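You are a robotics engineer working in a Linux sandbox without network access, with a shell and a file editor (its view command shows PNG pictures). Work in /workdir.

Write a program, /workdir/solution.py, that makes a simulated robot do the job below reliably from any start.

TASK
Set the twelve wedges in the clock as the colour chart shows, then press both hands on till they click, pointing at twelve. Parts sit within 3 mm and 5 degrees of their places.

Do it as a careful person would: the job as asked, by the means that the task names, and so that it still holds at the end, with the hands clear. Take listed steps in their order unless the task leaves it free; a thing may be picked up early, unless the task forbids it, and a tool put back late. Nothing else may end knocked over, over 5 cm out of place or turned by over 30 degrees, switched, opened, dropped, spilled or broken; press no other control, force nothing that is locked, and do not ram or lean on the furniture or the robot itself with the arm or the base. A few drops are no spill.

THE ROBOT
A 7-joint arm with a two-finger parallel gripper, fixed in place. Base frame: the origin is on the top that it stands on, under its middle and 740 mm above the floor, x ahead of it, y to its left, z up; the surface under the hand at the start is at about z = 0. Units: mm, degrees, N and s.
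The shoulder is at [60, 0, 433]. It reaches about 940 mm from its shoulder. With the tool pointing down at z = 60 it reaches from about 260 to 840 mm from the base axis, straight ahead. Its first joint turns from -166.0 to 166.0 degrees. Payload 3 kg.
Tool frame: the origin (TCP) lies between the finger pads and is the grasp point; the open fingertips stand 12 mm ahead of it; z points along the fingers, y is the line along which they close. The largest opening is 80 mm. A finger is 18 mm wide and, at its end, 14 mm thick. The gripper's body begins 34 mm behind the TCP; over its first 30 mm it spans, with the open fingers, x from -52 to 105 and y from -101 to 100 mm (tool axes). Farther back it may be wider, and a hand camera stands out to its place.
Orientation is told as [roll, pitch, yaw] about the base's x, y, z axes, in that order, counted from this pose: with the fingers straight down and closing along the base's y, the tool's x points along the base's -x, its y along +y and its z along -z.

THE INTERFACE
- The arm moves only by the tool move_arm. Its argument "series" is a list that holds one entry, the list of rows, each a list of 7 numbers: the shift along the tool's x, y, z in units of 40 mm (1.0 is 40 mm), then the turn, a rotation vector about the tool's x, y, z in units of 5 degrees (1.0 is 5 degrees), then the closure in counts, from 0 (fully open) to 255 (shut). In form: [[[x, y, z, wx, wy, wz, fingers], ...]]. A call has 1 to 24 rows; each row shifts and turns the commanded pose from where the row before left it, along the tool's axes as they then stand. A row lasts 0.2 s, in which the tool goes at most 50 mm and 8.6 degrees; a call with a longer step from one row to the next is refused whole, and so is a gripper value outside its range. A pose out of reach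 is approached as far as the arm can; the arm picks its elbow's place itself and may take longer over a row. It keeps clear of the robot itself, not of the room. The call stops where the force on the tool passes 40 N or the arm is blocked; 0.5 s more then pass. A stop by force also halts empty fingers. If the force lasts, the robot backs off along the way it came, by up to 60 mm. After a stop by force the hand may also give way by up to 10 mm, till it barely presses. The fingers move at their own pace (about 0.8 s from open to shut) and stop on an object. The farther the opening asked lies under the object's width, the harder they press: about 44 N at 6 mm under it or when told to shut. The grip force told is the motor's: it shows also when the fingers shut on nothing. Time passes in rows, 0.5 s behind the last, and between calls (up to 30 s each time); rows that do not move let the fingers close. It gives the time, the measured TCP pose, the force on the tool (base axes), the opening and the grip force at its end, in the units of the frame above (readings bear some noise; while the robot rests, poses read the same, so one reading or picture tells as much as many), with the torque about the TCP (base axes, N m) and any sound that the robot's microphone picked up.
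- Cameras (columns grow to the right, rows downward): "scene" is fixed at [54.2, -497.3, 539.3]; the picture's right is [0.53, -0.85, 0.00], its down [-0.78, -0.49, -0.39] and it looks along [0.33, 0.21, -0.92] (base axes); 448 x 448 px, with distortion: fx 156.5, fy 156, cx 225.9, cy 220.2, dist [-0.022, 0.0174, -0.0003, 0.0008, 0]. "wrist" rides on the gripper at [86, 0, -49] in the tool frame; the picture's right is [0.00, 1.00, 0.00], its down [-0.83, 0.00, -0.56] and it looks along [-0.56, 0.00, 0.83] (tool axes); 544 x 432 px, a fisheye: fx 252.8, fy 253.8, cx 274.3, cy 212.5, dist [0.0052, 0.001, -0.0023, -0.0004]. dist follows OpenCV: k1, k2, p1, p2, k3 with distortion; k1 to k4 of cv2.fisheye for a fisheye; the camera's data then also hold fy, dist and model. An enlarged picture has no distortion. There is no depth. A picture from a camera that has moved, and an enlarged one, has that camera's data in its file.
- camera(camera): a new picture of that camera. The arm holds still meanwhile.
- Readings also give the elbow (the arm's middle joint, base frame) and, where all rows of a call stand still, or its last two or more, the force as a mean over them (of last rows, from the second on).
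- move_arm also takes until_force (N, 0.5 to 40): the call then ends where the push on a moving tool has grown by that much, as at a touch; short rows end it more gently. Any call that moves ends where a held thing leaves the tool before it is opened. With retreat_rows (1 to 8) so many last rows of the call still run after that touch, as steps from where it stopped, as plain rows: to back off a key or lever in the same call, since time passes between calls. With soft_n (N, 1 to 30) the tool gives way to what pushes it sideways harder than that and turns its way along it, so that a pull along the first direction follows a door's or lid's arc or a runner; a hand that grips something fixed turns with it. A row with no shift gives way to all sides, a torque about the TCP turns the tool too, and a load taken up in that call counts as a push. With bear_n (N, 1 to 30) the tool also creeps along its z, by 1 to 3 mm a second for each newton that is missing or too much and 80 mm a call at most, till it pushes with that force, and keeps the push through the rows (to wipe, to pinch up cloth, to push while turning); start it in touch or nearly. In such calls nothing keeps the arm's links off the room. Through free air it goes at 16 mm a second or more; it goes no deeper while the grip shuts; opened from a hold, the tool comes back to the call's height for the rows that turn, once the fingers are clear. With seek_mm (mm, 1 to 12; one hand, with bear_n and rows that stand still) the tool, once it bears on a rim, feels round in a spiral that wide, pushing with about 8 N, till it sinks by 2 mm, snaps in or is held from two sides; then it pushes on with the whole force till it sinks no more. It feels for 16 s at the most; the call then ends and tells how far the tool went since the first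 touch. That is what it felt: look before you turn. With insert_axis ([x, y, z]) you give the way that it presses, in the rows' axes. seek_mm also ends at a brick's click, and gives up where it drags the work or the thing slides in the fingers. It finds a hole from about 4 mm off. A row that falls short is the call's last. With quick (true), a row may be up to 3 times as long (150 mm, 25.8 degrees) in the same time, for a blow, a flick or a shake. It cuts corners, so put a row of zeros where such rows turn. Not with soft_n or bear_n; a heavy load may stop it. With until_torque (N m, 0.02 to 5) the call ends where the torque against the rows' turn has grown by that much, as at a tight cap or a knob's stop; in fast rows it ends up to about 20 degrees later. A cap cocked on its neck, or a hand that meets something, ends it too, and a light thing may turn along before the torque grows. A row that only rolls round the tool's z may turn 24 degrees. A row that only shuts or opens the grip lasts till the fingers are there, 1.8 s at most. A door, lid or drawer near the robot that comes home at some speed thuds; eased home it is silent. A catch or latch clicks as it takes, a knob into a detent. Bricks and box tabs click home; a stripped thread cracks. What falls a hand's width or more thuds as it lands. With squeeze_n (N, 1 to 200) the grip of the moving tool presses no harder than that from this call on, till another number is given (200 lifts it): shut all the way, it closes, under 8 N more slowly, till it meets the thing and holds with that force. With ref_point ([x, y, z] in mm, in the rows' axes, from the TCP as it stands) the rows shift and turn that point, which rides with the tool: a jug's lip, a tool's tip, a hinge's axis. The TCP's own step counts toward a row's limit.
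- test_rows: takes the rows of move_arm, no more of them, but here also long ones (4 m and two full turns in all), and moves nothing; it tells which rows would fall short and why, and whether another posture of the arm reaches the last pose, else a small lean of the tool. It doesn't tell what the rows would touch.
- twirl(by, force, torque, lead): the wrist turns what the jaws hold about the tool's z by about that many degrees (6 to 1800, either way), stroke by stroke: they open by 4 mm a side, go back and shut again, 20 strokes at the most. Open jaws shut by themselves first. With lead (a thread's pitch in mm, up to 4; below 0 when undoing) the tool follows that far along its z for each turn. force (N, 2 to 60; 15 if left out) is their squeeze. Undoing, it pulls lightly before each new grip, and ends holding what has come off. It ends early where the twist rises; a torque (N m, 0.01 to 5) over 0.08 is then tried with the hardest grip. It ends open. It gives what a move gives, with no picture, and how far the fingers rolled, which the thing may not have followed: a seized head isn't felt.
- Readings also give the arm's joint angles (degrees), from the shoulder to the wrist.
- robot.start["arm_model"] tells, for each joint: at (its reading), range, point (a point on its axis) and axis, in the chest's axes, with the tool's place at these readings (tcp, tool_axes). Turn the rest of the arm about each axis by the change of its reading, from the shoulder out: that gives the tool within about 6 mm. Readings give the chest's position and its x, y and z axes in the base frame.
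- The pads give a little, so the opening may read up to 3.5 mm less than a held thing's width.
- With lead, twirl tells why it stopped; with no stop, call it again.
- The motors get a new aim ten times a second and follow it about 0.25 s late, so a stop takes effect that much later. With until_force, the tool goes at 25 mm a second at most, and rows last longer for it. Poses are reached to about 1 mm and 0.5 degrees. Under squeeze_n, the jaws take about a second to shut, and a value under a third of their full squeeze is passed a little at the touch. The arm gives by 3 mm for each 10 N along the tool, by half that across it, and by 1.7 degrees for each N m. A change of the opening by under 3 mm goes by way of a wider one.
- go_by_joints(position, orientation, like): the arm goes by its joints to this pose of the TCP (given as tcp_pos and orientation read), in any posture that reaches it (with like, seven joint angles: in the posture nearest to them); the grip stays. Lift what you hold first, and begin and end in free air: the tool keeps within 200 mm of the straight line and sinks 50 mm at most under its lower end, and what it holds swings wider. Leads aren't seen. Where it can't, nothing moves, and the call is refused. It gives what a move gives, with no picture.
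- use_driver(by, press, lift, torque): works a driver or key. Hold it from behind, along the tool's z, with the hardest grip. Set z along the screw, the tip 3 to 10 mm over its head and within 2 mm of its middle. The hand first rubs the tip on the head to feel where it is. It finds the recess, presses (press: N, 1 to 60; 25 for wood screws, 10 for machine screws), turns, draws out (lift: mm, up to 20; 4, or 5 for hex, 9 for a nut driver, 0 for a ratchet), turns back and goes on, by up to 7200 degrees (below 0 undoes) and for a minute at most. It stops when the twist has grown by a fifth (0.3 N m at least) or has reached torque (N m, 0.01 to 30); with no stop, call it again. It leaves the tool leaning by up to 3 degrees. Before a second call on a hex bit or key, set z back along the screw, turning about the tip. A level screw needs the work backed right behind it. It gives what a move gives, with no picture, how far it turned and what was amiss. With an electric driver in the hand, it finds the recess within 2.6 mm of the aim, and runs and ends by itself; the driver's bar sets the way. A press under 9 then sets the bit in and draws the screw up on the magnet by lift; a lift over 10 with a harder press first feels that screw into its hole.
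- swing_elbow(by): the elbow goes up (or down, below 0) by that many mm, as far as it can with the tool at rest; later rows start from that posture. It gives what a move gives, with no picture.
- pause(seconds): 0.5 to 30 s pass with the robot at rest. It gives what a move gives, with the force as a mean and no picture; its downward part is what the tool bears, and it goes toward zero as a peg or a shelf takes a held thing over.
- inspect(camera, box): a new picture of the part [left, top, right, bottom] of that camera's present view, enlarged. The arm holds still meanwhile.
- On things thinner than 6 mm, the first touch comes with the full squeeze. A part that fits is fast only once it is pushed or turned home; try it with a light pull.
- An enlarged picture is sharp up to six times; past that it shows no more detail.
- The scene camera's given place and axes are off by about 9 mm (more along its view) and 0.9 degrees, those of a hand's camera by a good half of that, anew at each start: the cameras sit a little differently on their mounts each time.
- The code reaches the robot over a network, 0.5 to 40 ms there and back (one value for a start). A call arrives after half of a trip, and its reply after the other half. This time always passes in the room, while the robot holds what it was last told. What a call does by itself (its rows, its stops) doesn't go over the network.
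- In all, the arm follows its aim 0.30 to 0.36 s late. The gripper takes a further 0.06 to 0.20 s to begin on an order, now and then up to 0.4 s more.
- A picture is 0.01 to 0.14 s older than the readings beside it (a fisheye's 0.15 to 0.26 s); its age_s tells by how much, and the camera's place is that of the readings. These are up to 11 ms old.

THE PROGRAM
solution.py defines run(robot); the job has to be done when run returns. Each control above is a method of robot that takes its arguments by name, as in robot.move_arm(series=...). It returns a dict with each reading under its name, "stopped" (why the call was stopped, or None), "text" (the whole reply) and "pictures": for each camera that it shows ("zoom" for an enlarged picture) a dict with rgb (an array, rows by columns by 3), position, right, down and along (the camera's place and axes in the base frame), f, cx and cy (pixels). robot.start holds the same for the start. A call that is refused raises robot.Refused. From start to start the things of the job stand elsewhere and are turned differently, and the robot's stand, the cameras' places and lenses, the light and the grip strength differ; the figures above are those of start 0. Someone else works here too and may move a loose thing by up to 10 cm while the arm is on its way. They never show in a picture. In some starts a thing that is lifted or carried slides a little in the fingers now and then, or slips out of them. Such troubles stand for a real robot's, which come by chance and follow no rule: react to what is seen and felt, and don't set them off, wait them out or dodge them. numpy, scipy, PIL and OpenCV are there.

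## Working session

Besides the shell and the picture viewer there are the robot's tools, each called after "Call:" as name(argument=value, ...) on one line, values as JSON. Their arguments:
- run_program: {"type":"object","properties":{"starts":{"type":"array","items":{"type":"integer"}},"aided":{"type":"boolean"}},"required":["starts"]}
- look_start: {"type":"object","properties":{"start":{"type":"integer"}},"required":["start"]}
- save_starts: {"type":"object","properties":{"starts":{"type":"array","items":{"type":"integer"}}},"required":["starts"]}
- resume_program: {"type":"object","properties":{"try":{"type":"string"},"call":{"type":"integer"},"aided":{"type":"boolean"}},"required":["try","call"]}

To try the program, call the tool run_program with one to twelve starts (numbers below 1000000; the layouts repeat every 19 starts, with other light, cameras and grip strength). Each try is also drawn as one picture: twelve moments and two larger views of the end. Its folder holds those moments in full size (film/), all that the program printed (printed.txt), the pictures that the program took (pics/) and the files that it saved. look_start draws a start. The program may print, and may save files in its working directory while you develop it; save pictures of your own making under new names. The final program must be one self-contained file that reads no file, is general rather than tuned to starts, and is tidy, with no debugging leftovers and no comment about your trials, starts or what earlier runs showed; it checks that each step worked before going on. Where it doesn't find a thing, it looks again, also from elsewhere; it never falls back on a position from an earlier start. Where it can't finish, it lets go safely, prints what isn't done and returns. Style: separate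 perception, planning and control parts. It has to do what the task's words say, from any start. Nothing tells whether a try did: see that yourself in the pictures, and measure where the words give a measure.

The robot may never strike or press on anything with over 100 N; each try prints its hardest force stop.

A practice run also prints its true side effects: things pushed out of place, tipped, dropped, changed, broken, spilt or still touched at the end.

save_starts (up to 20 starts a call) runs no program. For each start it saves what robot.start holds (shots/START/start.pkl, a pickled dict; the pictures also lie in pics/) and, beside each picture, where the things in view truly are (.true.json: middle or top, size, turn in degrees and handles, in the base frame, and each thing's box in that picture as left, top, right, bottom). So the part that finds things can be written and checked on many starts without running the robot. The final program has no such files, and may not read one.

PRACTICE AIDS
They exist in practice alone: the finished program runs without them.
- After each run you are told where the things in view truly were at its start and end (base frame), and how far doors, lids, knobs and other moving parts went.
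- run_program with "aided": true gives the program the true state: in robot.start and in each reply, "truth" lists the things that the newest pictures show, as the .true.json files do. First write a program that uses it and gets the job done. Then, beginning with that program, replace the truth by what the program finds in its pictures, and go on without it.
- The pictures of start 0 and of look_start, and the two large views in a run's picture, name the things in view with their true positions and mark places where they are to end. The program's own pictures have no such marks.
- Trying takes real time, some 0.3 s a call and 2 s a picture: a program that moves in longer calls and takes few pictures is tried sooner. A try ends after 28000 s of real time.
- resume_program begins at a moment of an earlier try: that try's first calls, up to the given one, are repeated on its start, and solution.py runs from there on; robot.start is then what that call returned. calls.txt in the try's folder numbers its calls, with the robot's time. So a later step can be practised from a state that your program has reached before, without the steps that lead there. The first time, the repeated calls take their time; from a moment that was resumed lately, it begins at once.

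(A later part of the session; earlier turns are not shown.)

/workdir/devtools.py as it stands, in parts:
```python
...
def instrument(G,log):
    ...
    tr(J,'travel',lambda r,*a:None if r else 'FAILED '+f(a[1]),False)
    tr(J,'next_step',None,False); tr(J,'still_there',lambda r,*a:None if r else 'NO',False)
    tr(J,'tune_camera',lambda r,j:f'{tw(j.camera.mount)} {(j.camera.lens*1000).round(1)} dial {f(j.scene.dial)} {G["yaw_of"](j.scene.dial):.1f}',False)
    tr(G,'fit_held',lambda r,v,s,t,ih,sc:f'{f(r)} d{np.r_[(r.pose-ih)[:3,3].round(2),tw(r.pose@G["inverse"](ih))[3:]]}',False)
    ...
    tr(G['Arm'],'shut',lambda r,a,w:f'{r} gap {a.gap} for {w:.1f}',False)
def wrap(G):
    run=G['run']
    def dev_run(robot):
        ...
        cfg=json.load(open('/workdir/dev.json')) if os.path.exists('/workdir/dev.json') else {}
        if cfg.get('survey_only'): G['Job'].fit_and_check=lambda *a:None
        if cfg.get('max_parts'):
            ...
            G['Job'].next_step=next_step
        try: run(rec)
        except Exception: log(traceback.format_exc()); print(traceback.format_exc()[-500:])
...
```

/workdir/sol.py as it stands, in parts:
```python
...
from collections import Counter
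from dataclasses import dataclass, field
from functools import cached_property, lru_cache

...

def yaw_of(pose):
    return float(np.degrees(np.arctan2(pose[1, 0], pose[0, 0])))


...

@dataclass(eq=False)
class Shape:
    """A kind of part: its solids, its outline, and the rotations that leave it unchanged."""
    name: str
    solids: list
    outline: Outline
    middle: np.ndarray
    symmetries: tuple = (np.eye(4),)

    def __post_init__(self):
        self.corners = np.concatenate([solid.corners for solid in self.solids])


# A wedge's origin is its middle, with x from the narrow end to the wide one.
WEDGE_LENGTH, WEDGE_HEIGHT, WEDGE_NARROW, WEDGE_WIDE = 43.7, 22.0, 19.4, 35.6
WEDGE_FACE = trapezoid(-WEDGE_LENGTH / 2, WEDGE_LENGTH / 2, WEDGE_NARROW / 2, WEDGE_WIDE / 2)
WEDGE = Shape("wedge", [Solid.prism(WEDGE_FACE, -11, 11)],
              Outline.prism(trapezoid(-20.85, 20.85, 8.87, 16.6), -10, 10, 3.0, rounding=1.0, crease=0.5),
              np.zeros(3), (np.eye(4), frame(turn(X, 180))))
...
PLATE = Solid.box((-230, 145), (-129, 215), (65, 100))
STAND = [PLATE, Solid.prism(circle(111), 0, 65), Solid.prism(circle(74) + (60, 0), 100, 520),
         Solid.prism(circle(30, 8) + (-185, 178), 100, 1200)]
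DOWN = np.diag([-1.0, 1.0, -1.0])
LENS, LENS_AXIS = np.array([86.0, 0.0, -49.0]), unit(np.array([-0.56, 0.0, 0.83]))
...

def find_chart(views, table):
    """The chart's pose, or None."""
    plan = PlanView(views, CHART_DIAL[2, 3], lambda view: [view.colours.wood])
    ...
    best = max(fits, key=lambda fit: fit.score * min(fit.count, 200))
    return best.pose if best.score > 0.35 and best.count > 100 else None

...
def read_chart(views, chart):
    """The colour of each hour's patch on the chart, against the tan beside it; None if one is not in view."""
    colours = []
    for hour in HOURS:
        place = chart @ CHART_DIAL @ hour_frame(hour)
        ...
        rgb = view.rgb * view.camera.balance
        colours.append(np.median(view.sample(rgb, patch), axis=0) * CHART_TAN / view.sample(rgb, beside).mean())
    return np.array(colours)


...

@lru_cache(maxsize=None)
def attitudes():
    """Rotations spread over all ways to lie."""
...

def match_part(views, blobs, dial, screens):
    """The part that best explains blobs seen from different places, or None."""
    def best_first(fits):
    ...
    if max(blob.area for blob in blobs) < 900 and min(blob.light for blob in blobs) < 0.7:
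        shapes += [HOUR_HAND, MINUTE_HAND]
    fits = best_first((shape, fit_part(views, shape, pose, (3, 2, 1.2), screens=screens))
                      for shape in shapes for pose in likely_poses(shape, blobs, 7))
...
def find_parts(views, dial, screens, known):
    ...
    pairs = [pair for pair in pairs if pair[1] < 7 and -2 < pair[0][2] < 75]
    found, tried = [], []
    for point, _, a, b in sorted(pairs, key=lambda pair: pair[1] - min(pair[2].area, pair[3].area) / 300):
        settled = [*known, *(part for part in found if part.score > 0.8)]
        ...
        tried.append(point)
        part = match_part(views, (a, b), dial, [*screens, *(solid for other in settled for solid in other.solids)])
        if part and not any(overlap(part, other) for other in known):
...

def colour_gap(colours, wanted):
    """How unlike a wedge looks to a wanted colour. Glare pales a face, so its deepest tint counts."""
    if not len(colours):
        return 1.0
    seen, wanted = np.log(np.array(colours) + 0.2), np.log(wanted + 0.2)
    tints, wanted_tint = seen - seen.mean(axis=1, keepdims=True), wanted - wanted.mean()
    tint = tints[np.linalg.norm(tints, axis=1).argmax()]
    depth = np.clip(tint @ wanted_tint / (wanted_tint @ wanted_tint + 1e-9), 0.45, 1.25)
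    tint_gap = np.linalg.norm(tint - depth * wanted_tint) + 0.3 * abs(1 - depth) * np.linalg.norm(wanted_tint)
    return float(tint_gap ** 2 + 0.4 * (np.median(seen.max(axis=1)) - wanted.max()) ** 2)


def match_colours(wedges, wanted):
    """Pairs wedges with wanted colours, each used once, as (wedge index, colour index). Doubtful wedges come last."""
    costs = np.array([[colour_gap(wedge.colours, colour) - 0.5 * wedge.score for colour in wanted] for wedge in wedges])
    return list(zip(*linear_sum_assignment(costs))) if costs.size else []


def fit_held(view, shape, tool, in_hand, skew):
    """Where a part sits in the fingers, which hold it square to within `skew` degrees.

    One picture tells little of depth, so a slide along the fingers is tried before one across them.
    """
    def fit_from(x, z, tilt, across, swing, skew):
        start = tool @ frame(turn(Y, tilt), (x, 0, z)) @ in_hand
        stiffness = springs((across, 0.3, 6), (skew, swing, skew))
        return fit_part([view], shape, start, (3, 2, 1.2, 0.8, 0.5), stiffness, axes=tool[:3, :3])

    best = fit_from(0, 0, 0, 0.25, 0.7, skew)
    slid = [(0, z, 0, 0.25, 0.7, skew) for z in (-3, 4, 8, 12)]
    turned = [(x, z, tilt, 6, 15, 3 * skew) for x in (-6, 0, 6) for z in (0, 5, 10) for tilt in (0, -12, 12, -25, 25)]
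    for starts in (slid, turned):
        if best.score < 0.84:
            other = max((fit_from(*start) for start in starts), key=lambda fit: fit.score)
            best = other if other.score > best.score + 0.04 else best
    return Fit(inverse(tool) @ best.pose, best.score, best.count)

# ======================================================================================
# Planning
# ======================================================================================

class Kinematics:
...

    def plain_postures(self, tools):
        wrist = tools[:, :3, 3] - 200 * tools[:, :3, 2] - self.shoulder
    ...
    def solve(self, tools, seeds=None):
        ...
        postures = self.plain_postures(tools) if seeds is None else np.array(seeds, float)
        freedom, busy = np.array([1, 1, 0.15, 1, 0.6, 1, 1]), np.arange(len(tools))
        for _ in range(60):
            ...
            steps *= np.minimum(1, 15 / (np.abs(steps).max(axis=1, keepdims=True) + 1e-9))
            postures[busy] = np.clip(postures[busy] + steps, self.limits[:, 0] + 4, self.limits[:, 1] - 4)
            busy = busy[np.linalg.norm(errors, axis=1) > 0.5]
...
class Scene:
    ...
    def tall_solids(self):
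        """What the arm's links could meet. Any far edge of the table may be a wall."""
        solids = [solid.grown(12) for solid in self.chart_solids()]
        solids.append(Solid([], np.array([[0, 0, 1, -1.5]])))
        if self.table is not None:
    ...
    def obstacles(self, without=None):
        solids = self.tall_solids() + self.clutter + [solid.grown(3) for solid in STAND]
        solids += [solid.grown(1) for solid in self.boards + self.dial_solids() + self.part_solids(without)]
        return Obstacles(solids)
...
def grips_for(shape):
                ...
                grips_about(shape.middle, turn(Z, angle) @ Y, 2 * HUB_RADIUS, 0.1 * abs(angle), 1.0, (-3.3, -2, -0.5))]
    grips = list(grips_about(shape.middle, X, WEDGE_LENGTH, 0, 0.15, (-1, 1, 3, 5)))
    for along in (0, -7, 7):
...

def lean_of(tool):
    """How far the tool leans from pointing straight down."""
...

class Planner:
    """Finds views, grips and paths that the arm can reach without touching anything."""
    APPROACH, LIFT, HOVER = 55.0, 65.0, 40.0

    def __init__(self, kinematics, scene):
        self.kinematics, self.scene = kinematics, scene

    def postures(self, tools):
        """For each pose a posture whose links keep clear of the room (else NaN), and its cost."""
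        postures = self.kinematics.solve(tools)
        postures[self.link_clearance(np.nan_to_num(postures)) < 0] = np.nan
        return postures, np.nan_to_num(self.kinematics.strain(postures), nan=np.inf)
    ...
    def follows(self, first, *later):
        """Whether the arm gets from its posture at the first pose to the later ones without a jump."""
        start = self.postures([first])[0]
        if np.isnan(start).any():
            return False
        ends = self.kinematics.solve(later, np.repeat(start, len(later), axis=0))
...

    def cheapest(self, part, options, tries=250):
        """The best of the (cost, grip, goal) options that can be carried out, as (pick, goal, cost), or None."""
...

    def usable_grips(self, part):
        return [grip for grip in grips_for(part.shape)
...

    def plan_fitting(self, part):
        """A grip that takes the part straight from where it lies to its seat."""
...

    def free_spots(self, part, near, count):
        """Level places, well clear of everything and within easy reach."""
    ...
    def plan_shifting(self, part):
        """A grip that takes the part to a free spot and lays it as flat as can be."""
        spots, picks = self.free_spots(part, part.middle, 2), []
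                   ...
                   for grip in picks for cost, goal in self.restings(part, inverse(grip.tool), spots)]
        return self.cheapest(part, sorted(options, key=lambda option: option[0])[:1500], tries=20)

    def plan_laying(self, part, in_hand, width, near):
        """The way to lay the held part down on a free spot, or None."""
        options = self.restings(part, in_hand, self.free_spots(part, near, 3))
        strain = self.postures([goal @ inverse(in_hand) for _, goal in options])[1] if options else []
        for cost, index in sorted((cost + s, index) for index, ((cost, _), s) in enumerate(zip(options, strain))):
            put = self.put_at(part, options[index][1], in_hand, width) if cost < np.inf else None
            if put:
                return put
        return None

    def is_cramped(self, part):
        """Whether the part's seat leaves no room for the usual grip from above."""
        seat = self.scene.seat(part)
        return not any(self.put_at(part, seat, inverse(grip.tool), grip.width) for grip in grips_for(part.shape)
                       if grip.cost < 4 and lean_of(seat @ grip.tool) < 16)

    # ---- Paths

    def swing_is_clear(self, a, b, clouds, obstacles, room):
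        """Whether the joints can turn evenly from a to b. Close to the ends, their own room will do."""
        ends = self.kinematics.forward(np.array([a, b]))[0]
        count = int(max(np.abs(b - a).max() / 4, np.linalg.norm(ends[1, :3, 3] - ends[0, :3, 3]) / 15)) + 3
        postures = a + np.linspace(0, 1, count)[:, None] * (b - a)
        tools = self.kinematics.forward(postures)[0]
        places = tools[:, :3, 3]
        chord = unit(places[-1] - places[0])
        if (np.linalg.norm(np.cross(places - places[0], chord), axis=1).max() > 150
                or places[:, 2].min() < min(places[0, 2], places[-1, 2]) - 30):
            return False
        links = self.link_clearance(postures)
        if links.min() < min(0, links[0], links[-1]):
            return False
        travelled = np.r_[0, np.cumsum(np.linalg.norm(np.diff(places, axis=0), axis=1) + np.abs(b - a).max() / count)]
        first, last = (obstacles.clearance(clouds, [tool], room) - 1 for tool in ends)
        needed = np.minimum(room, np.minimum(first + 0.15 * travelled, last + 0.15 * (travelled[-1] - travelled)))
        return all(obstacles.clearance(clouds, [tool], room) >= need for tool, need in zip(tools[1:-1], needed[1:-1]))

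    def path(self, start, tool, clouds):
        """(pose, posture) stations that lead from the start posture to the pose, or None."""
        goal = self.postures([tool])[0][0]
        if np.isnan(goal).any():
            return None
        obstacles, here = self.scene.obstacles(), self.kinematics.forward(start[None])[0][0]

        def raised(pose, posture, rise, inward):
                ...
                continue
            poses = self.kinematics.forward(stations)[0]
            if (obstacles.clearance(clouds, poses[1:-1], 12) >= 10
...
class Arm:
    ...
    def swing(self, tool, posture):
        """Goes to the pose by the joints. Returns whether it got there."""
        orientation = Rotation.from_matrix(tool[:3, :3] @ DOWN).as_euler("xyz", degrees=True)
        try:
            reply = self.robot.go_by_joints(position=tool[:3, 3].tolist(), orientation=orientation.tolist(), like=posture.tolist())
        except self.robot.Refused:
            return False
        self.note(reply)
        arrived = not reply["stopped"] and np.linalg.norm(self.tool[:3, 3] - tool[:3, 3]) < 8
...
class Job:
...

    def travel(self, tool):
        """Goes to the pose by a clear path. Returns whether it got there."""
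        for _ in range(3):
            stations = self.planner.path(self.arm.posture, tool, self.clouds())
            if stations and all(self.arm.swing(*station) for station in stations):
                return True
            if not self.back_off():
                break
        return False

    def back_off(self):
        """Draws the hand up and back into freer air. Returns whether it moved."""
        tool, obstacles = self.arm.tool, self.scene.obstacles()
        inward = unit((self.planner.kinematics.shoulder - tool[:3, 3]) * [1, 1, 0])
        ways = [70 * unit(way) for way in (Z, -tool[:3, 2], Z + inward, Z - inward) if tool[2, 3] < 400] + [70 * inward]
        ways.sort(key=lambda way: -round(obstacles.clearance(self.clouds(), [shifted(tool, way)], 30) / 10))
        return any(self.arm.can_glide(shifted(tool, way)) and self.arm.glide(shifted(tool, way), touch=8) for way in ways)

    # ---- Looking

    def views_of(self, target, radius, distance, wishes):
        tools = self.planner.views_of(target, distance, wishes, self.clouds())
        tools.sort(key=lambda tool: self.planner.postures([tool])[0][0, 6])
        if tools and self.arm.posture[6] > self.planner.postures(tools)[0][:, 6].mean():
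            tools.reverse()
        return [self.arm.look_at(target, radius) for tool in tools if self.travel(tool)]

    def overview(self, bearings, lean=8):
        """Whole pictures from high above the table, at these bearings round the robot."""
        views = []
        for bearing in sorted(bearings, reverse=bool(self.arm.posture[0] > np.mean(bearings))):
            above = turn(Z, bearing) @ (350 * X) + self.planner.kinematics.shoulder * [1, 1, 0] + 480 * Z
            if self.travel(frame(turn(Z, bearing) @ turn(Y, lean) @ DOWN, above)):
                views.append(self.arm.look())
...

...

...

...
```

```bash
cd /workdir && cp -r src src_018 && cat > e1.py <<'E'
from ed import *
# ---------------- geometry
sub(G,"from dataclasses import dataclass, field\n","from dataclasses import dataclass, field, replace\n")
sub(G,'''def yaw_of(pose):
    return float(np.degrees(np.arctan2(pose[1, 0], pose[0, 0])))
''','''def is_near(a, b, distance, degrees):
    error = inverse(a) @ b
    return np.linalg.norm(error[:3, 3]) < distance and np.linalg.norm(rotation_vector(error[:3, :3])) < degrees
''')
sub(G,'''STAND = [PLATE, Solid.prism(circle(111), 0, 65), Solid.prism(circle(74) + (60, 0), 100, 520),
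         Solid.prism(circle(30, 8) + (-185, 178), 100, 1200)]
''','''COLUMN, POLE = Solid.prism(circle(74) + (60, 0), 100, 520), Solid.prism(circle(30, 8) + (-185, 178), 100, 1200)
STAND = [PLATE, Solid.prism(circle(111), 0, 65), COLUMN, POLE]
''')
# ---------------- perception
sub(P,'''def find_chart(views, table):
    """The chart's pose, or None."""''','''def find_chart(views, table, least_score):
    """The chart's pose, or None."""''')
sub(P,"best.score > 0.35 and","best.score > least_score and")
sub(P,'''def match_part(views, blobs, dial, screens):
    """The part that best explains blobs seen from different places, or None."""''','''def match_part(views, blobs, hands, dial, screens):
    """The wedge, or the one of these hands, that best explains blobs seen from different places; or None."""''')
sub(P,"        shapes += [HOUR_HAND, MINUTE_HAND]\n","        shapes += hands\n")
sub(P,'''    found, tried = [], []
''','''    hands = [hand for hand in (HOUR_HAND, MINUTE_HAND) if not any(part.shape is hand and part.score > 0.8 for part in known)]
    found, tried = [], []
''')
sub(P,"match_part(views, (a, b), dial, [","match_part(views, (a, b), hands, dial, [")
between(P,"def colour_gap(","def fit_held(",'''def colour_gap(colours, wanted):
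    """How unlike a wedge looks to a wanted colour. Glare pales a face, so its deeper and darker looks count."""
    if not len(colours):
        return 1.0
    seen, wanted = np.log(np.array(colours) + 0.2), np.log(wanted + 0.2)
    tints, wanted_tint, outliers = seen - seen.mean(axis=1, keepdims=True), wanted - wanted.mean(), len(seen) // 5
    tint = tints[np.argsort(-np.linalg.norm(tints, axis=1))[outliers]]
    depth = np.clip(tint @ wanted_tint / (wanted_tint @ wanted_tint + 1e-9), 0.45, 1.25)
    tint_gap = np.linalg.norm(tint - depth * wanted_tint) + 0.3 * abs(1 - depth) * np.linalg.norm(wanted_tint)
    return float(tint_gap ** 2 + 0.4 * (np.sort(seen.max(axis=1))[outliers] - wanted.max()) ** 2)


def match_colours(wedges, wanted):
    """For each wedge, the hour whose wanted colour it has, each hour used once. Doubtful wedges come last, with 0."""
    hours, matches = list(wanted), [0] * len(wedges)
    costs = np.array([[colour_gap(wedge.colours, wanted[hour]) - 0.5 * wedge.score for hour in hours] for wedge in wedges])
    for row, column in zip(*linear_sum_assignment(costs.reshape(len(wedges), len(hours)))):
        matches[row] = hours[column]
    return matches


''')
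between(P,"def fit_held(",None,'''def fit_held(view, shape, tool, in_hand, skew):
    """Where a part sits in the fingers, which hold it square to within `skew` degrees.

    One picture tells little of depth, so a slide along the fingers, or a hub that has rolled
    between them, is tried before a slide across them.
    """
    def fit_from(x=0, z=0, tilt=0, roll=0, across=0.25, swing=0.7, skew=skew):
        start = tool @ frame(turn(Y, tilt), (x, 0, z)) @ in_hand @ frame(turn(Z, roll))
        stiffness = springs((across, 0.3, 6), (skew, swing, skew))
        return fit_part([view], shape, start, (3, 2, 1.2, 0.8, 0.5), stiffness, axes=tool[:3, :3])

    best = fit_from()
    slid = [dict(z=z) for z in (-3, 4, 8, 12)]
    rolled = [] if shape is WEDGE else [dict(roll=roll, skew=3) for roll in (-28, -20, -13, -6, 6, 13, 20, 28)]
    turned = [dict(x=x, z=z, tilt=tilt, across=6, swing=15, skew=3 * skew)
              for x in (-6, 0, 6) for z in (0, 5, 10) for tilt in (0, -12, 12, -25, 25)]
    for starts in (slid + rolled, turned):
        if best.score < 0.84:
            other = max((fit_from(**start) for start in starts), key=lambda fit: fit.score)
            best = other if other.score > best.score + 0.04 else best
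    return Fit(inverse(tool) @ best.pose, best.score, best.count)
''')
sub(P,'''    """The colour of each hour's patch on the chart, against the tan beside it; None if one is not in view."""
    colours = []
''','''    """The colour of each hour's patch on the chart, against the tan beside it; None if one is not in view."""
    colours = {}
''')
sub(P,'''        colours.append(np.median(view.sample(rgb, patch), axis=0) * CHART_TAN / view.sample(rgb, beside).mean())
    return np.array(colours)
''','''        colours[hour] = np.median(view.sample(rgb, patch), axis=0) * CHART_TAN / view.sample(rgb, beside).mean()
    return colours
''')

# ---------------- planning
between(N,"    def plain_postures(","        freedom, busy =",'''    def reach(self, tools):
        """Postures with the elbow up that reach the poses, close to the base with the wrist turned over; else NaN."""
        tools = np.asarray(tools)
        wrists = tools[:, :3, 3] - 200 * tools[:, :3, 2] - self.shoulder
        bearing = np.degrees(np.arctan2(wrists[:, 1], wrists[:, 0]))
        heading = np.degrees(np.arctan2(-tools[:, 1, 0] - tools[:, 0, 1], tools[:, 1, 1] - tools[:, 0, 0]))
        postures, wanted = np.full((len(tools), 7), np.nan), np.full(len(tools), True)
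        for seed in ([0.0, 10, 0, 125, 0, 45, 0], [0.0, 20, 0, 160, 130, 15, 0], [0.0, 20, 0, 160, -130, 15, 0]):
            seeds = np.tile(seed, (len(tools), 1))
            seeds[:, 0], seeds[:, 6] = bearing, (bearing - heading - seed[4] + 225) % 360 - 225
            if wanted.any():
                postures[wanted] = self.solve(tools[wanted], seeds[wanted])
            wanted = np.isnan(postures[:, 0]) & (np.linalg.norm(wrists[:, :2], axis=1) < 300)
        return postures

    def solve(self, tools, seeds):
        """The postures next to the seeds that reach the poses; rows of NaN where none does."""
        tools, postures = np.asarray(tools), np.array(seeds, float)
''')
sub(N,"self.limits[:, 0] + 4, self.limits[:, 1] - 4)","self.limits[:, 0] + 3, self.limits[:, 1] - 3)")
sub(N,'''    def reach(self''','''    def tool_at(self, posture):
        return self.forward(posture[None])[0][0]

    def reach(self''')
sub(N,'''        solids = [solid.grown(12) for solid in self.chart_solids()]
''','''        solids = [POLE.grown(60)] + [solid.grown(12) for solid in self.chart_solids()]
''')
sub(N,'''        solids = self.tall_solids() + self.clutter + [solid.grown(3) for solid in STAND]
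''','''        """What the hand could meet. The robot itself keeps a wide berth round its column."""
        solids = self.tall_solids() + self.clutter + [PLATE.grown(3), PEDESTAL.grown(3), COLUMN.grown(32)]
''')
sub(G,'''COLUMN, POLE = Solid.prism(circle(74) + (60, 0), 100, 520), Solid.prism(circle(30, 8) + (-185, 178), 100, 1200)
STAND = [PLATE, Solid.prism(circle(111), 0, 65), COLUMN, POLE]
''','''PEDESTAL = Solid.prism(circle(111), 0, 65)
COLUMN = Solid.prism(circle(74) + (60, 0), 100, 520)
POLE = Solid.prism(circle(30, 8) + (-185, 178), 100, 1200)
STAND = [PLATE, PEDESTAL, COLUMN, POLE]
''')
between(N,"@lru_cache(maxsize=None)\ndef grips_for(","    grips = list(grips_about(shape.middle, X",'''def hub_grips(shape):
    """Grips that have a good length of a hand's hub between the pads and shut without brushing its blade."""
    blade = shape.solids[1].skin(2.0)
    sweep = Obstacles([Solid(np.r_[shut.corners, wide.corners])
                       for shut, wide in zip(finger_solids(2 * HUB_RADIUS), finger_solids(2 * HUB_RADIUS + 20))])
    axis = np.outer(np.arange(0.5, HUB_HEIGHT), Z)
    for angle, higher in itertools.product(range(-75, 91, 15), (0, 5)):
        cost = 0.1 * abs(angle) + 2 * higher
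        for grip in grips_about(shape.middle + higher * Z, turn(Z, angle) @ Y, 2 * HUB_RADIUS, cost, 1.0, (-3.3, -0.5)):
            between_pads = (np.abs(apply(inverse(grip.tool), axis)[:, ::2]) < (9, FINGERTIP)).all(axis=1)
            if between_pads.sum() >= 6 and sweep.distances(apply(inverse(grip.tool), blade)).min() > 2.2:
                yield grip


@lru_cache(maxsize=None)
def grips_for(shape):
    """A hand is held by its hub; a wedge by its ends, else by its top and bottom or by its slanting sides."""
    if shape is not WEDGE:
        return list(hub_grips(shape))
''')
sub(N,'''class Planner:
    """Finds views, grips and paths that the arm can reach without touching anything."""
    APPROACH, LIFT, HOVER = 55.0, 65.0, 40.0

    def __init__(self, kinematics, scene):
        self.kinematics, self.scene = kinematics, scene
''','''@dataclass
class Step:
    """A part to take, and whether it goes to its seat or is only shifted to a free spot."""
    part: Part
    pick: Pick
    to_seat: bool
    cost: float


class Planner:
    """Finds views, grips and paths that the arm can reach without touching anything."""
    APPROACH, LIFT, HOVER = 55.0, 65.0, 40.0
    EASY = 28.0  # the cost up to which a grip counts as a plain one

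    def __init__(self, kinematics, scene):
        self.kinematics, self.scene = kinematics, scene
        self.failures, self.seat_costs = [], {}
''')
sub(N,"        postures = self.kinematics.solve(tools)\n","        postures = self.kinematics.reach(tools)\n")
sub(N,'''        """Whether the arm gets from its posture at the first pose to the later ones without a jump."""
        start = self.postures([first])[0]
        if np.isnan(start).any():
''','''        """Whether the arm gets from the first pose, unless that has failed twice, to the later ones without a jump."""
        start = self.postures([first])[0]
        if np.isnan(start).any() or sum(is_near(first, failure, 9, 5) for failure in self.failures) >= 2:
''')
between(N,"    def cheapest(","    def usable_grips",'''    def cheapest(self, part, options, to_seat, tries=250):
        """The best step that can be made of the (cost, grip, goal) options, or None."""
        if not options:
            return None
        picks = self.postures([part.pose @ grip.tool for _, grip, _ in options])
        puts = self.postures([goal @ grip.tool for _, grip, goal in options])
        costs = np.array([cost for cost, _, _ in options]) + picks[1] + puts[1]
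        costs += np.nan_to_num(0.02 * np.abs(picks[0] - puts[0]).max(axis=1))
        best, known = None, {}
        for index in np.argsort(costs)[:np.isfinite(costs).sum()]:
            _, grip, goal = options[index]
            if best and (costs[index] >= best.cost or tries < 0):
                break
            if id(grip) not in known:
                known[id(grip)] = self.pick_with(part, grip)
            pick = known[id(grip)]
            put = pick and self.put_at(part, goal, inverse(grip.tool), grip.width)
            tries -= 1 if best else 0
            if put and (best is None or costs[index] + pick.cost + put.cost < best.cost):
                best = Step(part, pick, to_seat, costs[index] + pick.cost + put.cost)
        return best

''')
between(N,"    def plan_fitting(","    def free_spots",'''    def seatings(self, part, grips):
        """The (cost, grip, goal) options to bring the part to its seat with these grips."""
        options = []
        for grip, symmetry in itertools.product(grips, part.shape.symmetries):
            goal = self.scene.seat(part) @ symmetry
            lean = lean_of(goal @ grip.tool)
            if lean < 55 and abs((goal @ grip.tool)[2, 1]) < 0.1:
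                options.append((grip.cost + 0.4 * lean, grip, goal))
        return options

    def plan_fitting(self, part):
        """The step that takes the part straight from where it lies to its seat, or None."""
        options = [(cost + 0.1 * lean_of(part.pose @ grip.tool), grip, goal)
                   for cost, grip, goal in self.seatings(part, self.usable_grips(part))]
        return self.cheapest(part, options, to_seat=True)

    def seat_cost(self, part):
        """The cost of the plainest grip with which the part can be seated, however it is picked."""
        options = sorted(self.seatings(part, grips_for(part.shape)), key=lambda option: option[0])
        return next((cost for cost, grip, goal in options if self.put_at(part, goal, inverse(grip.tool), grip.width)), np.inf)

    def bare_seat_cost(self, part):
        """The same with no other part about."""
        key = part.name, *(self.scene.seat(part)[:2, 3] // 10)
        if key not in self.seat_costs:
            self.seat_costs[key] = Planner(self.kinematics, replace(self.scene, loose=[], fitted=[])).seat_cost(part)
        return self.seat_costs[key]

''')
sub(N,'''        """A grip that takes the part to a free spot and lays it as flat as can be."""''','''        """The step that takes the part to a free spot and lays it as flat as can be, or None."""''')
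sub(N,"[:1500], tries=20)","[:1500], to_seat=False, tries=20)")
between(N,"    def plan_laying(","    # ---- Paths",'''    def plan_laying(self, part, in_hand, width, near):
        """The way to lay the held part on a free spot, if possible so that it can go to its seat from there; or None."""
        options = self.restings(part, in_hand, self.free_spots(part, near, 3))
        strain = self.postures([goal @ inverse(in_hand) for _, goal in options])[1] if options else []
        ranked = sorted((cost + s, index) for index, ((cost, _), s) in enumerate(zip(options, strain)) if s < np.inf)
        puts = []
        for _, index in ranked:
            goal = options[index][1]
            put = self.put_at(part, goal, in_hand, width)
            if put and self.plan_fitting(replace(part, pose=settled_on(part.shape, goal))):
                return put
            puts += [put] if put else []
            if len(puts) == 5:
                break
        return puts[0] if puts else None

    # ---- The order of the work

    def urgency(self, part):
        """Cramped seats, and then parts that lie close to the stand, are best dealt with while the dial is empty."""
        cost = self.bare_seat_cost(part)
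        if 6 < cost < np.inf:
            return 1 + cost
        return float(PLATE.distance(np.array([[*part.middle[:2], 80]]))[0] < 70)

    def plan_making_way(self, part, reach):
        """The step that shifts the part or one lying within reach of it; or one that hems in its seat."""
        scene = self.scene
        if self.seat_cost(part) < np.inf:
            place, others = part.middle, scene.loose
        elif self.bare_seat_cost(part) < np.inf:
            place, others, reach = scene.seat(part)[:3, 3], [other for other in scene.loose + scene.fitted if other is not part], 70
        else:
            return None
        near = sorted(((np.linalg.norm(other.middle - place), other) for other in others), key=lambda pair: pair[0])
        return next(filter(None, (self.plan_shifting(other) for distance, other in near if distance <= reach)), None)

    def next_step(self, parts):
        """What to do next for these parts, given in their order of preference; or None."""
        awkward = []
        for part in parts:
            step = self.plan_fitting(part)
            if self.urgency(part):
                step = step or self.plan_making_way(part, 0)
            if step and (self.urgency(part) or step.cost < self.EASY):
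                return step
            awkward += [step] if step else []
        if awkward:
            return min(awkward, key=lambda step: step.cost)
        return next(filter(None, (self.plan_making_way(part, reach) for reach in (0, 110) for part in parts)), None)

''')
sub(N,'''def lean_of(tool):''','''def settled_on(shape, pose):
    """How a part that is let go in that pose comes to lie."""
    flat = levelled(shape, pose)[0]
    return shifted(flat, (apply(pose, shape.corners)[:, 2].min() - apply(flat, shape.corners)[:, 2].min()) * Z)


def lean_of(tool):''')
between(N,"    def swing_is_clear(","        links = self.link_clearance(postures)",'''    def sweep(self, a, b):
        """The postures and tool poses that the arm passes as its joints turn evenly from a to b."""
        ends = self.kinematics.forward(np.array([a, b]))[0]
        count = int(max(np.abs(b - a).max() / 4, np.linalg.norm(ends[1, :3, 3] - ends[0, :3, 3]) / 15)) + 3
        postures = a + np.linspace(0, 1, count)[:, None] * (b - a)
        return postures, self.kinematics.forward(postures)[0]

    def legs(self, a, b):
        """The ends of the legs from a to b, each so straight that the robot has no cause to go another way."""
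        places = self.sweep(a, b)[1][:, :3, 3]
        aside = np.linalg.norm(np.cross(places - places[0], unit(places[-1] - places[0])), axis=1)
        if aside.max() < 150 and places[:, 2].min() > min(places[0, 2], places[-1, 2]) - 30:
            return [b]
        return self.legs(a, (a + b) / 2) + self.legs((a + b) / 2, b)

    def swing_is_clear(self, a, b, clouds, obstacles, room):
        """Whether the joints can turn evenly from a to b. Close to the ends, their own room will do."""
        postures, tools = self.sweep(a, b)
''')
sub(N,'''        travelled = np.r_[0, np.cumsum(np.linalg.norm(np.diff(places, axis=0), axis=1) + np.abs(b - a).max() / count)]
        first, last = (obstacles.clearance(clouds, [tool], room) - 1 for tool in ends)
''','''        strides = np.linalg.norm(np.diff(tools[:, :3, 3], axis=0), axis=1) + np.abs(b - a).max() / len(tools)
        travelled = np.r_[0, np.cumsum(strides)]
        first, last = (obstacles.clearance(clouds, [tool], room) - 1 for tool in tools[[0, -1]])
''')
sub(N,"self.kinematics.forward(start[None])[0][0]\n","self.kinematics.tool_at(start)\n")
between(N,"            poses = self.kinematics.forward(stations)[0]",None,'''            legs = list(zip(stations, stations[1:]))
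            if (obstacles.clearance(clouds, self.kinematics.forward(stations)[0][1:-1], 12) >= 10
                    and all(self.swing_is_clear(a, b, clouds, obstacles, 15) for a, b in legs)):
                ends = [end for a, b in legs for end in self.legs(a, b)]
                return [(self.kinematics.tool_at(end), end) for end in ends[:-1]] + [(tool, goal)]
        return None

    def ways_out(self, posture, tool, clouds):
        """Poses a little way off in freer air that the arm reaches in a straight line, the best first."""
        obstacles, inward = self.scene.obstacles(), unit((self.kinematics.shoulder - tool[:3, 3]) * [1, 1, 0])
        ways = [Z, -tool[:3, 2], Z + inward, Z - inward] * bool(tool[2, 3] < 400) + [inward, -inward]
        goals = [shifted(tool, 70 * unit(way)) for way in ways]
        turns = np.abs(self.kinematics.solve(goals, [posture] * len(goals)) - posture).max(axis=1)
        least = min(obstacles.clearance(clouds, [tool], 1, -50), 0) - 1
        goals = [goal for goal, degrees in zip(goals, turns)
                 if degrees < 35 and obstacles.clearance(clouds, line_of(tool, (goal - tool)[:3, 3]), 1, least) >= least]
        return sorted(goals, key=lambda goal: -round(obstacles.clearance(clouds, [goal], 30) / 10))
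''')

# ---------------- control
sub(C,'''        """Goes to the pose by the joints. Returns whether it got there."""
        orientation = Rotation.from_matrix(tool[:3, :3] @ DOWN).as_euler("xyz", degrees=True)
        try:
            reply = self.robot.go_by_joints(position=tool[:3, 3].tolist(), orientation=orientation.tolist(), like=posture.tolist())
        except self.robot.Refused:
            return False
''','''        """Goes to the pose by the joints. Returns whether it got there, or None if the robot refused."""
        orientation = Rotation.from_matrix(tool[:3, :3] @ DOWN).as_euler("xyz", degrees=True)
        try:
            reply = self.robot.go_by_joints(position=tool[:3, 3].tolist(), orientation=orientation.tolist(), like=posture.tolist())
        except self.robot.Refused:
            return None
''')
between(C,"    def travel(","    # ---- Looking",'''    def travel(self, tool):
        """Goes to the pose by a clear path. Returns whether it got there."""
        for _ in range(3):
            if self.follow_path(tool):
                return True
            if not self.back_off():
                break
        self.planner.failures += [tool] * 2
        return False

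    def follow_path(self, tool):
        """Goes leg by leg, and plans anew where the arm has taken another posture than it was asked to."""
        for _ in range(3):
            stations = self.planner.path(self.arm.posture, tool, self.clouds())
            if stations is None:
                return False
            for pose, posture in stations:
                if not self.go_leg(pose, posture):
                    return False
                if pose is tool:
                    return True
                if np.abs(self.arm.posture - posture).max() > 20:
                    break
        return False

    def go_leg(self, tool, posture, halvings=3):
        """A leg that the robot refuses is halved, and a short rest of it is gone in a straight line."""
        arm = self.arm
        arrived = arm.swing(tool, posture)
        if arrived is not None:
            return arrived
        if is_near(arm.tool, tool, 70, 20):
            return arm.can_glide(tool) and arm.glide(tool, stride=10, touch=8)
        middle = (arm.posture + posture) / 2
        return (halvings > 0 and self.go_leg(self.planner.kinematics.tool_at(middle), middle, halvings - 1)
                and self.go_leg(tool, posture, halvings - 1))

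    def back_off(self):
        """Draws the hand a little way into freer air. Returns whether it moved."""
        arm = self.arm
        return any(arm.can_glide(goal) and arm.glide(goal, touch=8)
                   for goal in self.planner.ways_out(arm.posture, arm.tool, self.clouds()))

''')
sub(C,"find_chart(views, scene.table)\n","find_chart(views, scene.table, 0.3)\n")
between(C,"        scene.table, scene.chart = find_table(views), fit_chart","    def tune_camera",'''        scene.table = find_table(views)
        self.study_chart(views)
        return self.map_things(views)

    def study_chart(self, views):
        """Measures the chart and reads its colours: in these pictures, or else in new ones from before it."""
        scene = self.scene
        x, y, _ = scene.chart[:3, 3] - self.planner.kinematics.shoulder
        for bearings in ((), (-15, 15), (-35, 0, 35)):
            views = self.overview(np.degrees(np.arctan2(y, x)) + bearings, lean=0) if bearings else views
            chart = find_chart(views, scene.table, 0.65) if views else None
            if chart is not None:
                scene.chart, self.chart_colours = chart, read_chart(views, chart)
            if self.chart_colours:
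                return
        raise Stuck("the chart could not be read")

''')
sub(C,"find_chart(views, self.scene.table)\n","find_chart(views, self.scene.table, 0.65)\n")
sub(C,'''                    part.pose, part.score = fit.pose, max(fit.score, part.score)
''','''                    part.pose, part.score = fit.pose, max(fit.score, part.score)
                    part.colours += face_colours(views, part, screens)
''')
between(C,"    def sort_out(","    def all_found",'''    def sort_out(self):
        """Gives each wedge the hour that has its colour on the chart, and keeps the likeliest of each hand."""
        scene = self.scene
        parts, names = scene.fitted + sorted(scene.loose, key=lambda part: -part.score), set()
        wedges = [part for part in parts if part.shape is WEDGE]
        for wedge, hour in zip(wedges, match_colours(wedges, self.chart_colours)):
            wedge.hour = hour
        for part in parts:
            if part.name in PART_NAMES and part.name not in names:
                names.add(part.name)
                scene.enter(part)
            else:
                scene.forget(part)

''')
sub(C,'''        known = self.scene.loose + self.scene.fitted + ([self.held] if self.held else [])
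        return sum(part.score > least_score for part in known) == len(PART_NAMES)
''','''        return sum(part.score > least_score for part in self.scene.loose + self.scene.fitted) == len(PART_NAMES)
''')
sub(C,'''            arm.open(pick.opening)
            arm.glide(pick.before, stride=12)
''','''            self.planner.failures.append(pick.before)
            arm.open(pick.opening)
            arm.glide(pick.before, stride=12)
''')
between(C,"        put = self.planner.plan_laying(","        arm.glide(shifted(put.tool, -4 * Z)",'''        for _ in range(4):
            put = self.planner.plan_laying(self.held, self.in_hand, arm.gap + 0.7, arm.tool[:3, 3])
            if put and self.travel(put.above):
                break
        else:
            raise Stuck(f"no place was found to lay the {self.held.name} down")
''')
sub(C,'''    def feel_for_opening(self):
        """Slides the held part about under a light push until it sinks. Returns whether it did."""''','''    def feel_for_opening(self, put):
        """Slides the held part about its place under a light push until it sinks. Returns whether it did."""''')
sub(C,'''        for step in np.diff(SWEEP, axis=0):
''','''        for step in np.diff(np.r_[[axes @ (arm.tool - put.tool)[:3, 3]], SWEEP], axis=0):
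''')
between(C,"        entry = ENTRY_HEIGHTS[part.shape]\n","    def correct_depth",'''        entry, misses = ENTRY_HEIGHTS[part.shape], 0
        for _ in range(6):
            put = self.plan_seating()
            if put is None or misses == 2:
                break
            if not (self.is_over(put) or self.travel(put.above)):
                break
            view = arm.look_at_fingers()
            if not self.measure_held(view):
                break
            if not self.follow_dial([view]):
                self.find_dial_again()
                continue
            put = self.plan_seating()
            if put is None or not self.is_over(put):
                continue
            self.lower_into(put, entry)
            early = self.height_over(put) - entry
            if (early < -2.5 or early < 4 and self.feel_for_opening(put)) and self.settle(put):
                return self.check_seated(self.let_go(put))
            misses += 1
            arm.glide(shifted(arm.tool, (self.planner.HOVER - self.height_over(put)) * Z), stride=10)
            if abs(early) < 4:
                self.correct_depth(early)
        self.lay_down()

''')
sub(C,'''        error = twist_of(inverse(put.above) @ self.arm.tool)
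        return np.linalg.norm(error[:3]) < 12 and np.degrees(np.linalg.norm(error[3:])) < 12
''','''        return is_near(put.above, self.arm.tool, 12, 12)
''')
sub(C,'''            if not clicked and self.height_over(put) < (10 if force < 12 else 5):
''','''            if not clicked and -3 < self.height_over(put) < (10 if force < 12 else 5):
''')
sub(C,"        return clicked or self.height_over(put) < 1.2\n","        return clicked or -3 < self.height_over(put) < 1.2\n")
between(C,"    def next_step(self, parts):","            except Slipped:",'''    def fit_all(self, shape):
        """Fits the loose parts of one kind, as far as that can be done. A part that gives trouble waits its turn."""
        while True:
            parts = [part for part in self.scene.loose if part.shape is shape and self.rounds[part.name] < self.ROUNDS_PER_PART]
            parts.sort(key=lambda part: (self.rounds[part.name] // 4, -self.planner.urgency(part), part.hour))
            step = self.planner.next_step(parts)
            if step is None or self.rounds[step.part.name] > 2 * self.ROUNDS_PER_PART:
                return
            part = step.part
            self.rounds[part.name] += 1
            try:
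                if self.pick_up(part, step.pick):
                    self.seat_held() if step.to_seat else self.lay_down()
''')
E
python e1.py && python - <<'E'
from ed import *
D='devtools.py'
sub(D,"    tr(J,'next_step',None,False); ","    tr(G['Planner'],'next_step',lambda r,*a:r and f'{r.part.name} seat={r.to_seat} cost {r.cost:.0f}',False); ")
sub(D,'''{G["yaw_of"](j.scene.dial):.1f}''','''{np.degrees(np.arctan2(j.scene.dial[1,0],j.scene.dial[0,0])):.1f}''')
between(D,"        if cfg.get('survey_only')","        try: run(rec)",'''        fac=G['Job'].fit_and_check
        def fit_and_check(j,*a):
            if not os.path.exists('survey.pkl'): dump(j,robot.start,'survey.pkl')
            if not cfg.get('survey_only'): return fac(j,*a)
        G['Job'].fit_and_check=fit_and_check
        if cfg.get('max_parts'):
            ns=G['Planner'].next_step; cnt=[0]
            def next_step(j,p):
                cnt[0]+=1
                if cnt[0]>cfg['max_parts']: raise G['Stuck']('dev limit')
                return ns(j,p)
            G['Planner'].next_step=next_step
''')
sub(D,"def wrap(G):",'''def dump(j,start,path):
    s=j.scene
    def pk(p): return dict(shape=p.shape.name,pose=p.pose,score=p.score,colours=p.colours,hour=p.hour,on_dial=p.on_dial)
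    pickle.dump(dict(table=s.table,chart=s.chart,dial=s.dial,boards=[b.corners for b in s.boards],clutter=[b.corners for b in s.clutter],loose=[pk(p) for p in s.loose],fitted=[pk(p) for p in s.fitted],
      held=j.held and pk(j.held),in_hand=j.in_hand,posture=j.arm.posture,gap=j.arm.gap,start={k:v for k,v in start.items() if k!='pictures'},chart_colours=j.chart_colours),open(path,'wb'))
def wrap(G):''')
sub('t_common.py',"d=pickle.load(open(f'v/state_{run}_{n}.pkl','rb'))","d=pickle.load(open(f'v/state_{run}_{n}.pkl' if n else f'runs/{run}/survey.pkl','rb'))")
sub('t_common.py',"def state(run,n):","def yaw_of(p): return float(np.degrees(np.arctan2(p[1,0],p[0,0])))\ndef state(run,n=0):")
sub('tv.py',"'<next_step','>search'","'>search'")
sub('tv.py',"        t=t.replace('>pick_up ','')","        if t.startswith('<next_step'): pend=t.split('seat=')[1].replace('True cost ','c').replace('False cost ','SHIFT c'); continue\n        if t.startswith('>pick_up'): t+=' '+globals().get('pend','')\n        t=t.replace('>pick_up ','')")
E
echo '{"survey_only":1}' > dev.json; ./build.sh dev; cat > t_c.py <<'E'
from t_common import *
t=time.time(); print(len(grips_for(MINUTE_HAND)),len(grips_for(HOUR_HAND)),time.time()-t)
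run='018_start4'; L=rec(run); cam=cam_of(run); v=view_at(L,429,cam)
tool=tool_of(L[425][2]); pose=level_frame(0,0,0,241.5); pose[:3,3]=apply(tool,[0,0,0]); 
g=min(grips_for(MINUTE_HAND),key=lambda g:np.abs((pose@g.tool)[:3,:3]-tool[:3,:3]).max()+g.cost*1e-4); print(np.abs((pose@g.tool)[:3,:3]-tool[:3,:3]).max(),g.cost)
m=frame(pose[:3,:3],(0,0,0)); ih=inverse(frame(inverse(m)[:3,:3]@tool[:3,:3],MINUTE_HAND.middle-(12-2)*(inverse(m)[:3,:3]@tool[:3,2])))
f=fit_held(v,MINUTE_HAND,v.tool,ih,1.0); print(f.score,yaw_of(v.tool@f.pose)-90,(v.tool@f.pose)[:3,2:].T,v.truth['minute hand'])
E
python t_c.py
```

```text
1058 954 1.9166994094848633
0.12829285288246933 8.7
0.8762572340971383 -92.74033928292513 [[  0.01   0.01   1.  ]
 [284.6  274.06  81.49]] {'name': 'minute hand', 'centre': [306.0, 271.0, 89.0], 'size': [18.0, 58.0, 14.0], 'yaw': -95.0, 'tilt': 1, 'foot_top_z': [81.0, 96.0]}
```

```bash
cd /workdir && sed -i 's/dict(roll=roll, skew=3)/dict(roll=roll, skew=6)/' src/20_perception.py && ./build.sh dev && python t_c.py
```

```text
1058 954 3.088550090789795
0.12829285288246933 8.7
0.8793912290459198 -93.35736733941121 [[  0.01   0.01   1.  ]
 [284.66 274.02  81.68]] {'name': 'minute hand', 'centre': [306.0, 271.0, 89.0], 'size': [18.0, 58.0, 14.0], 'yaw': -95.0, 'tilt': 1, 'foot_top_z': [81.0, 96.0]}
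```

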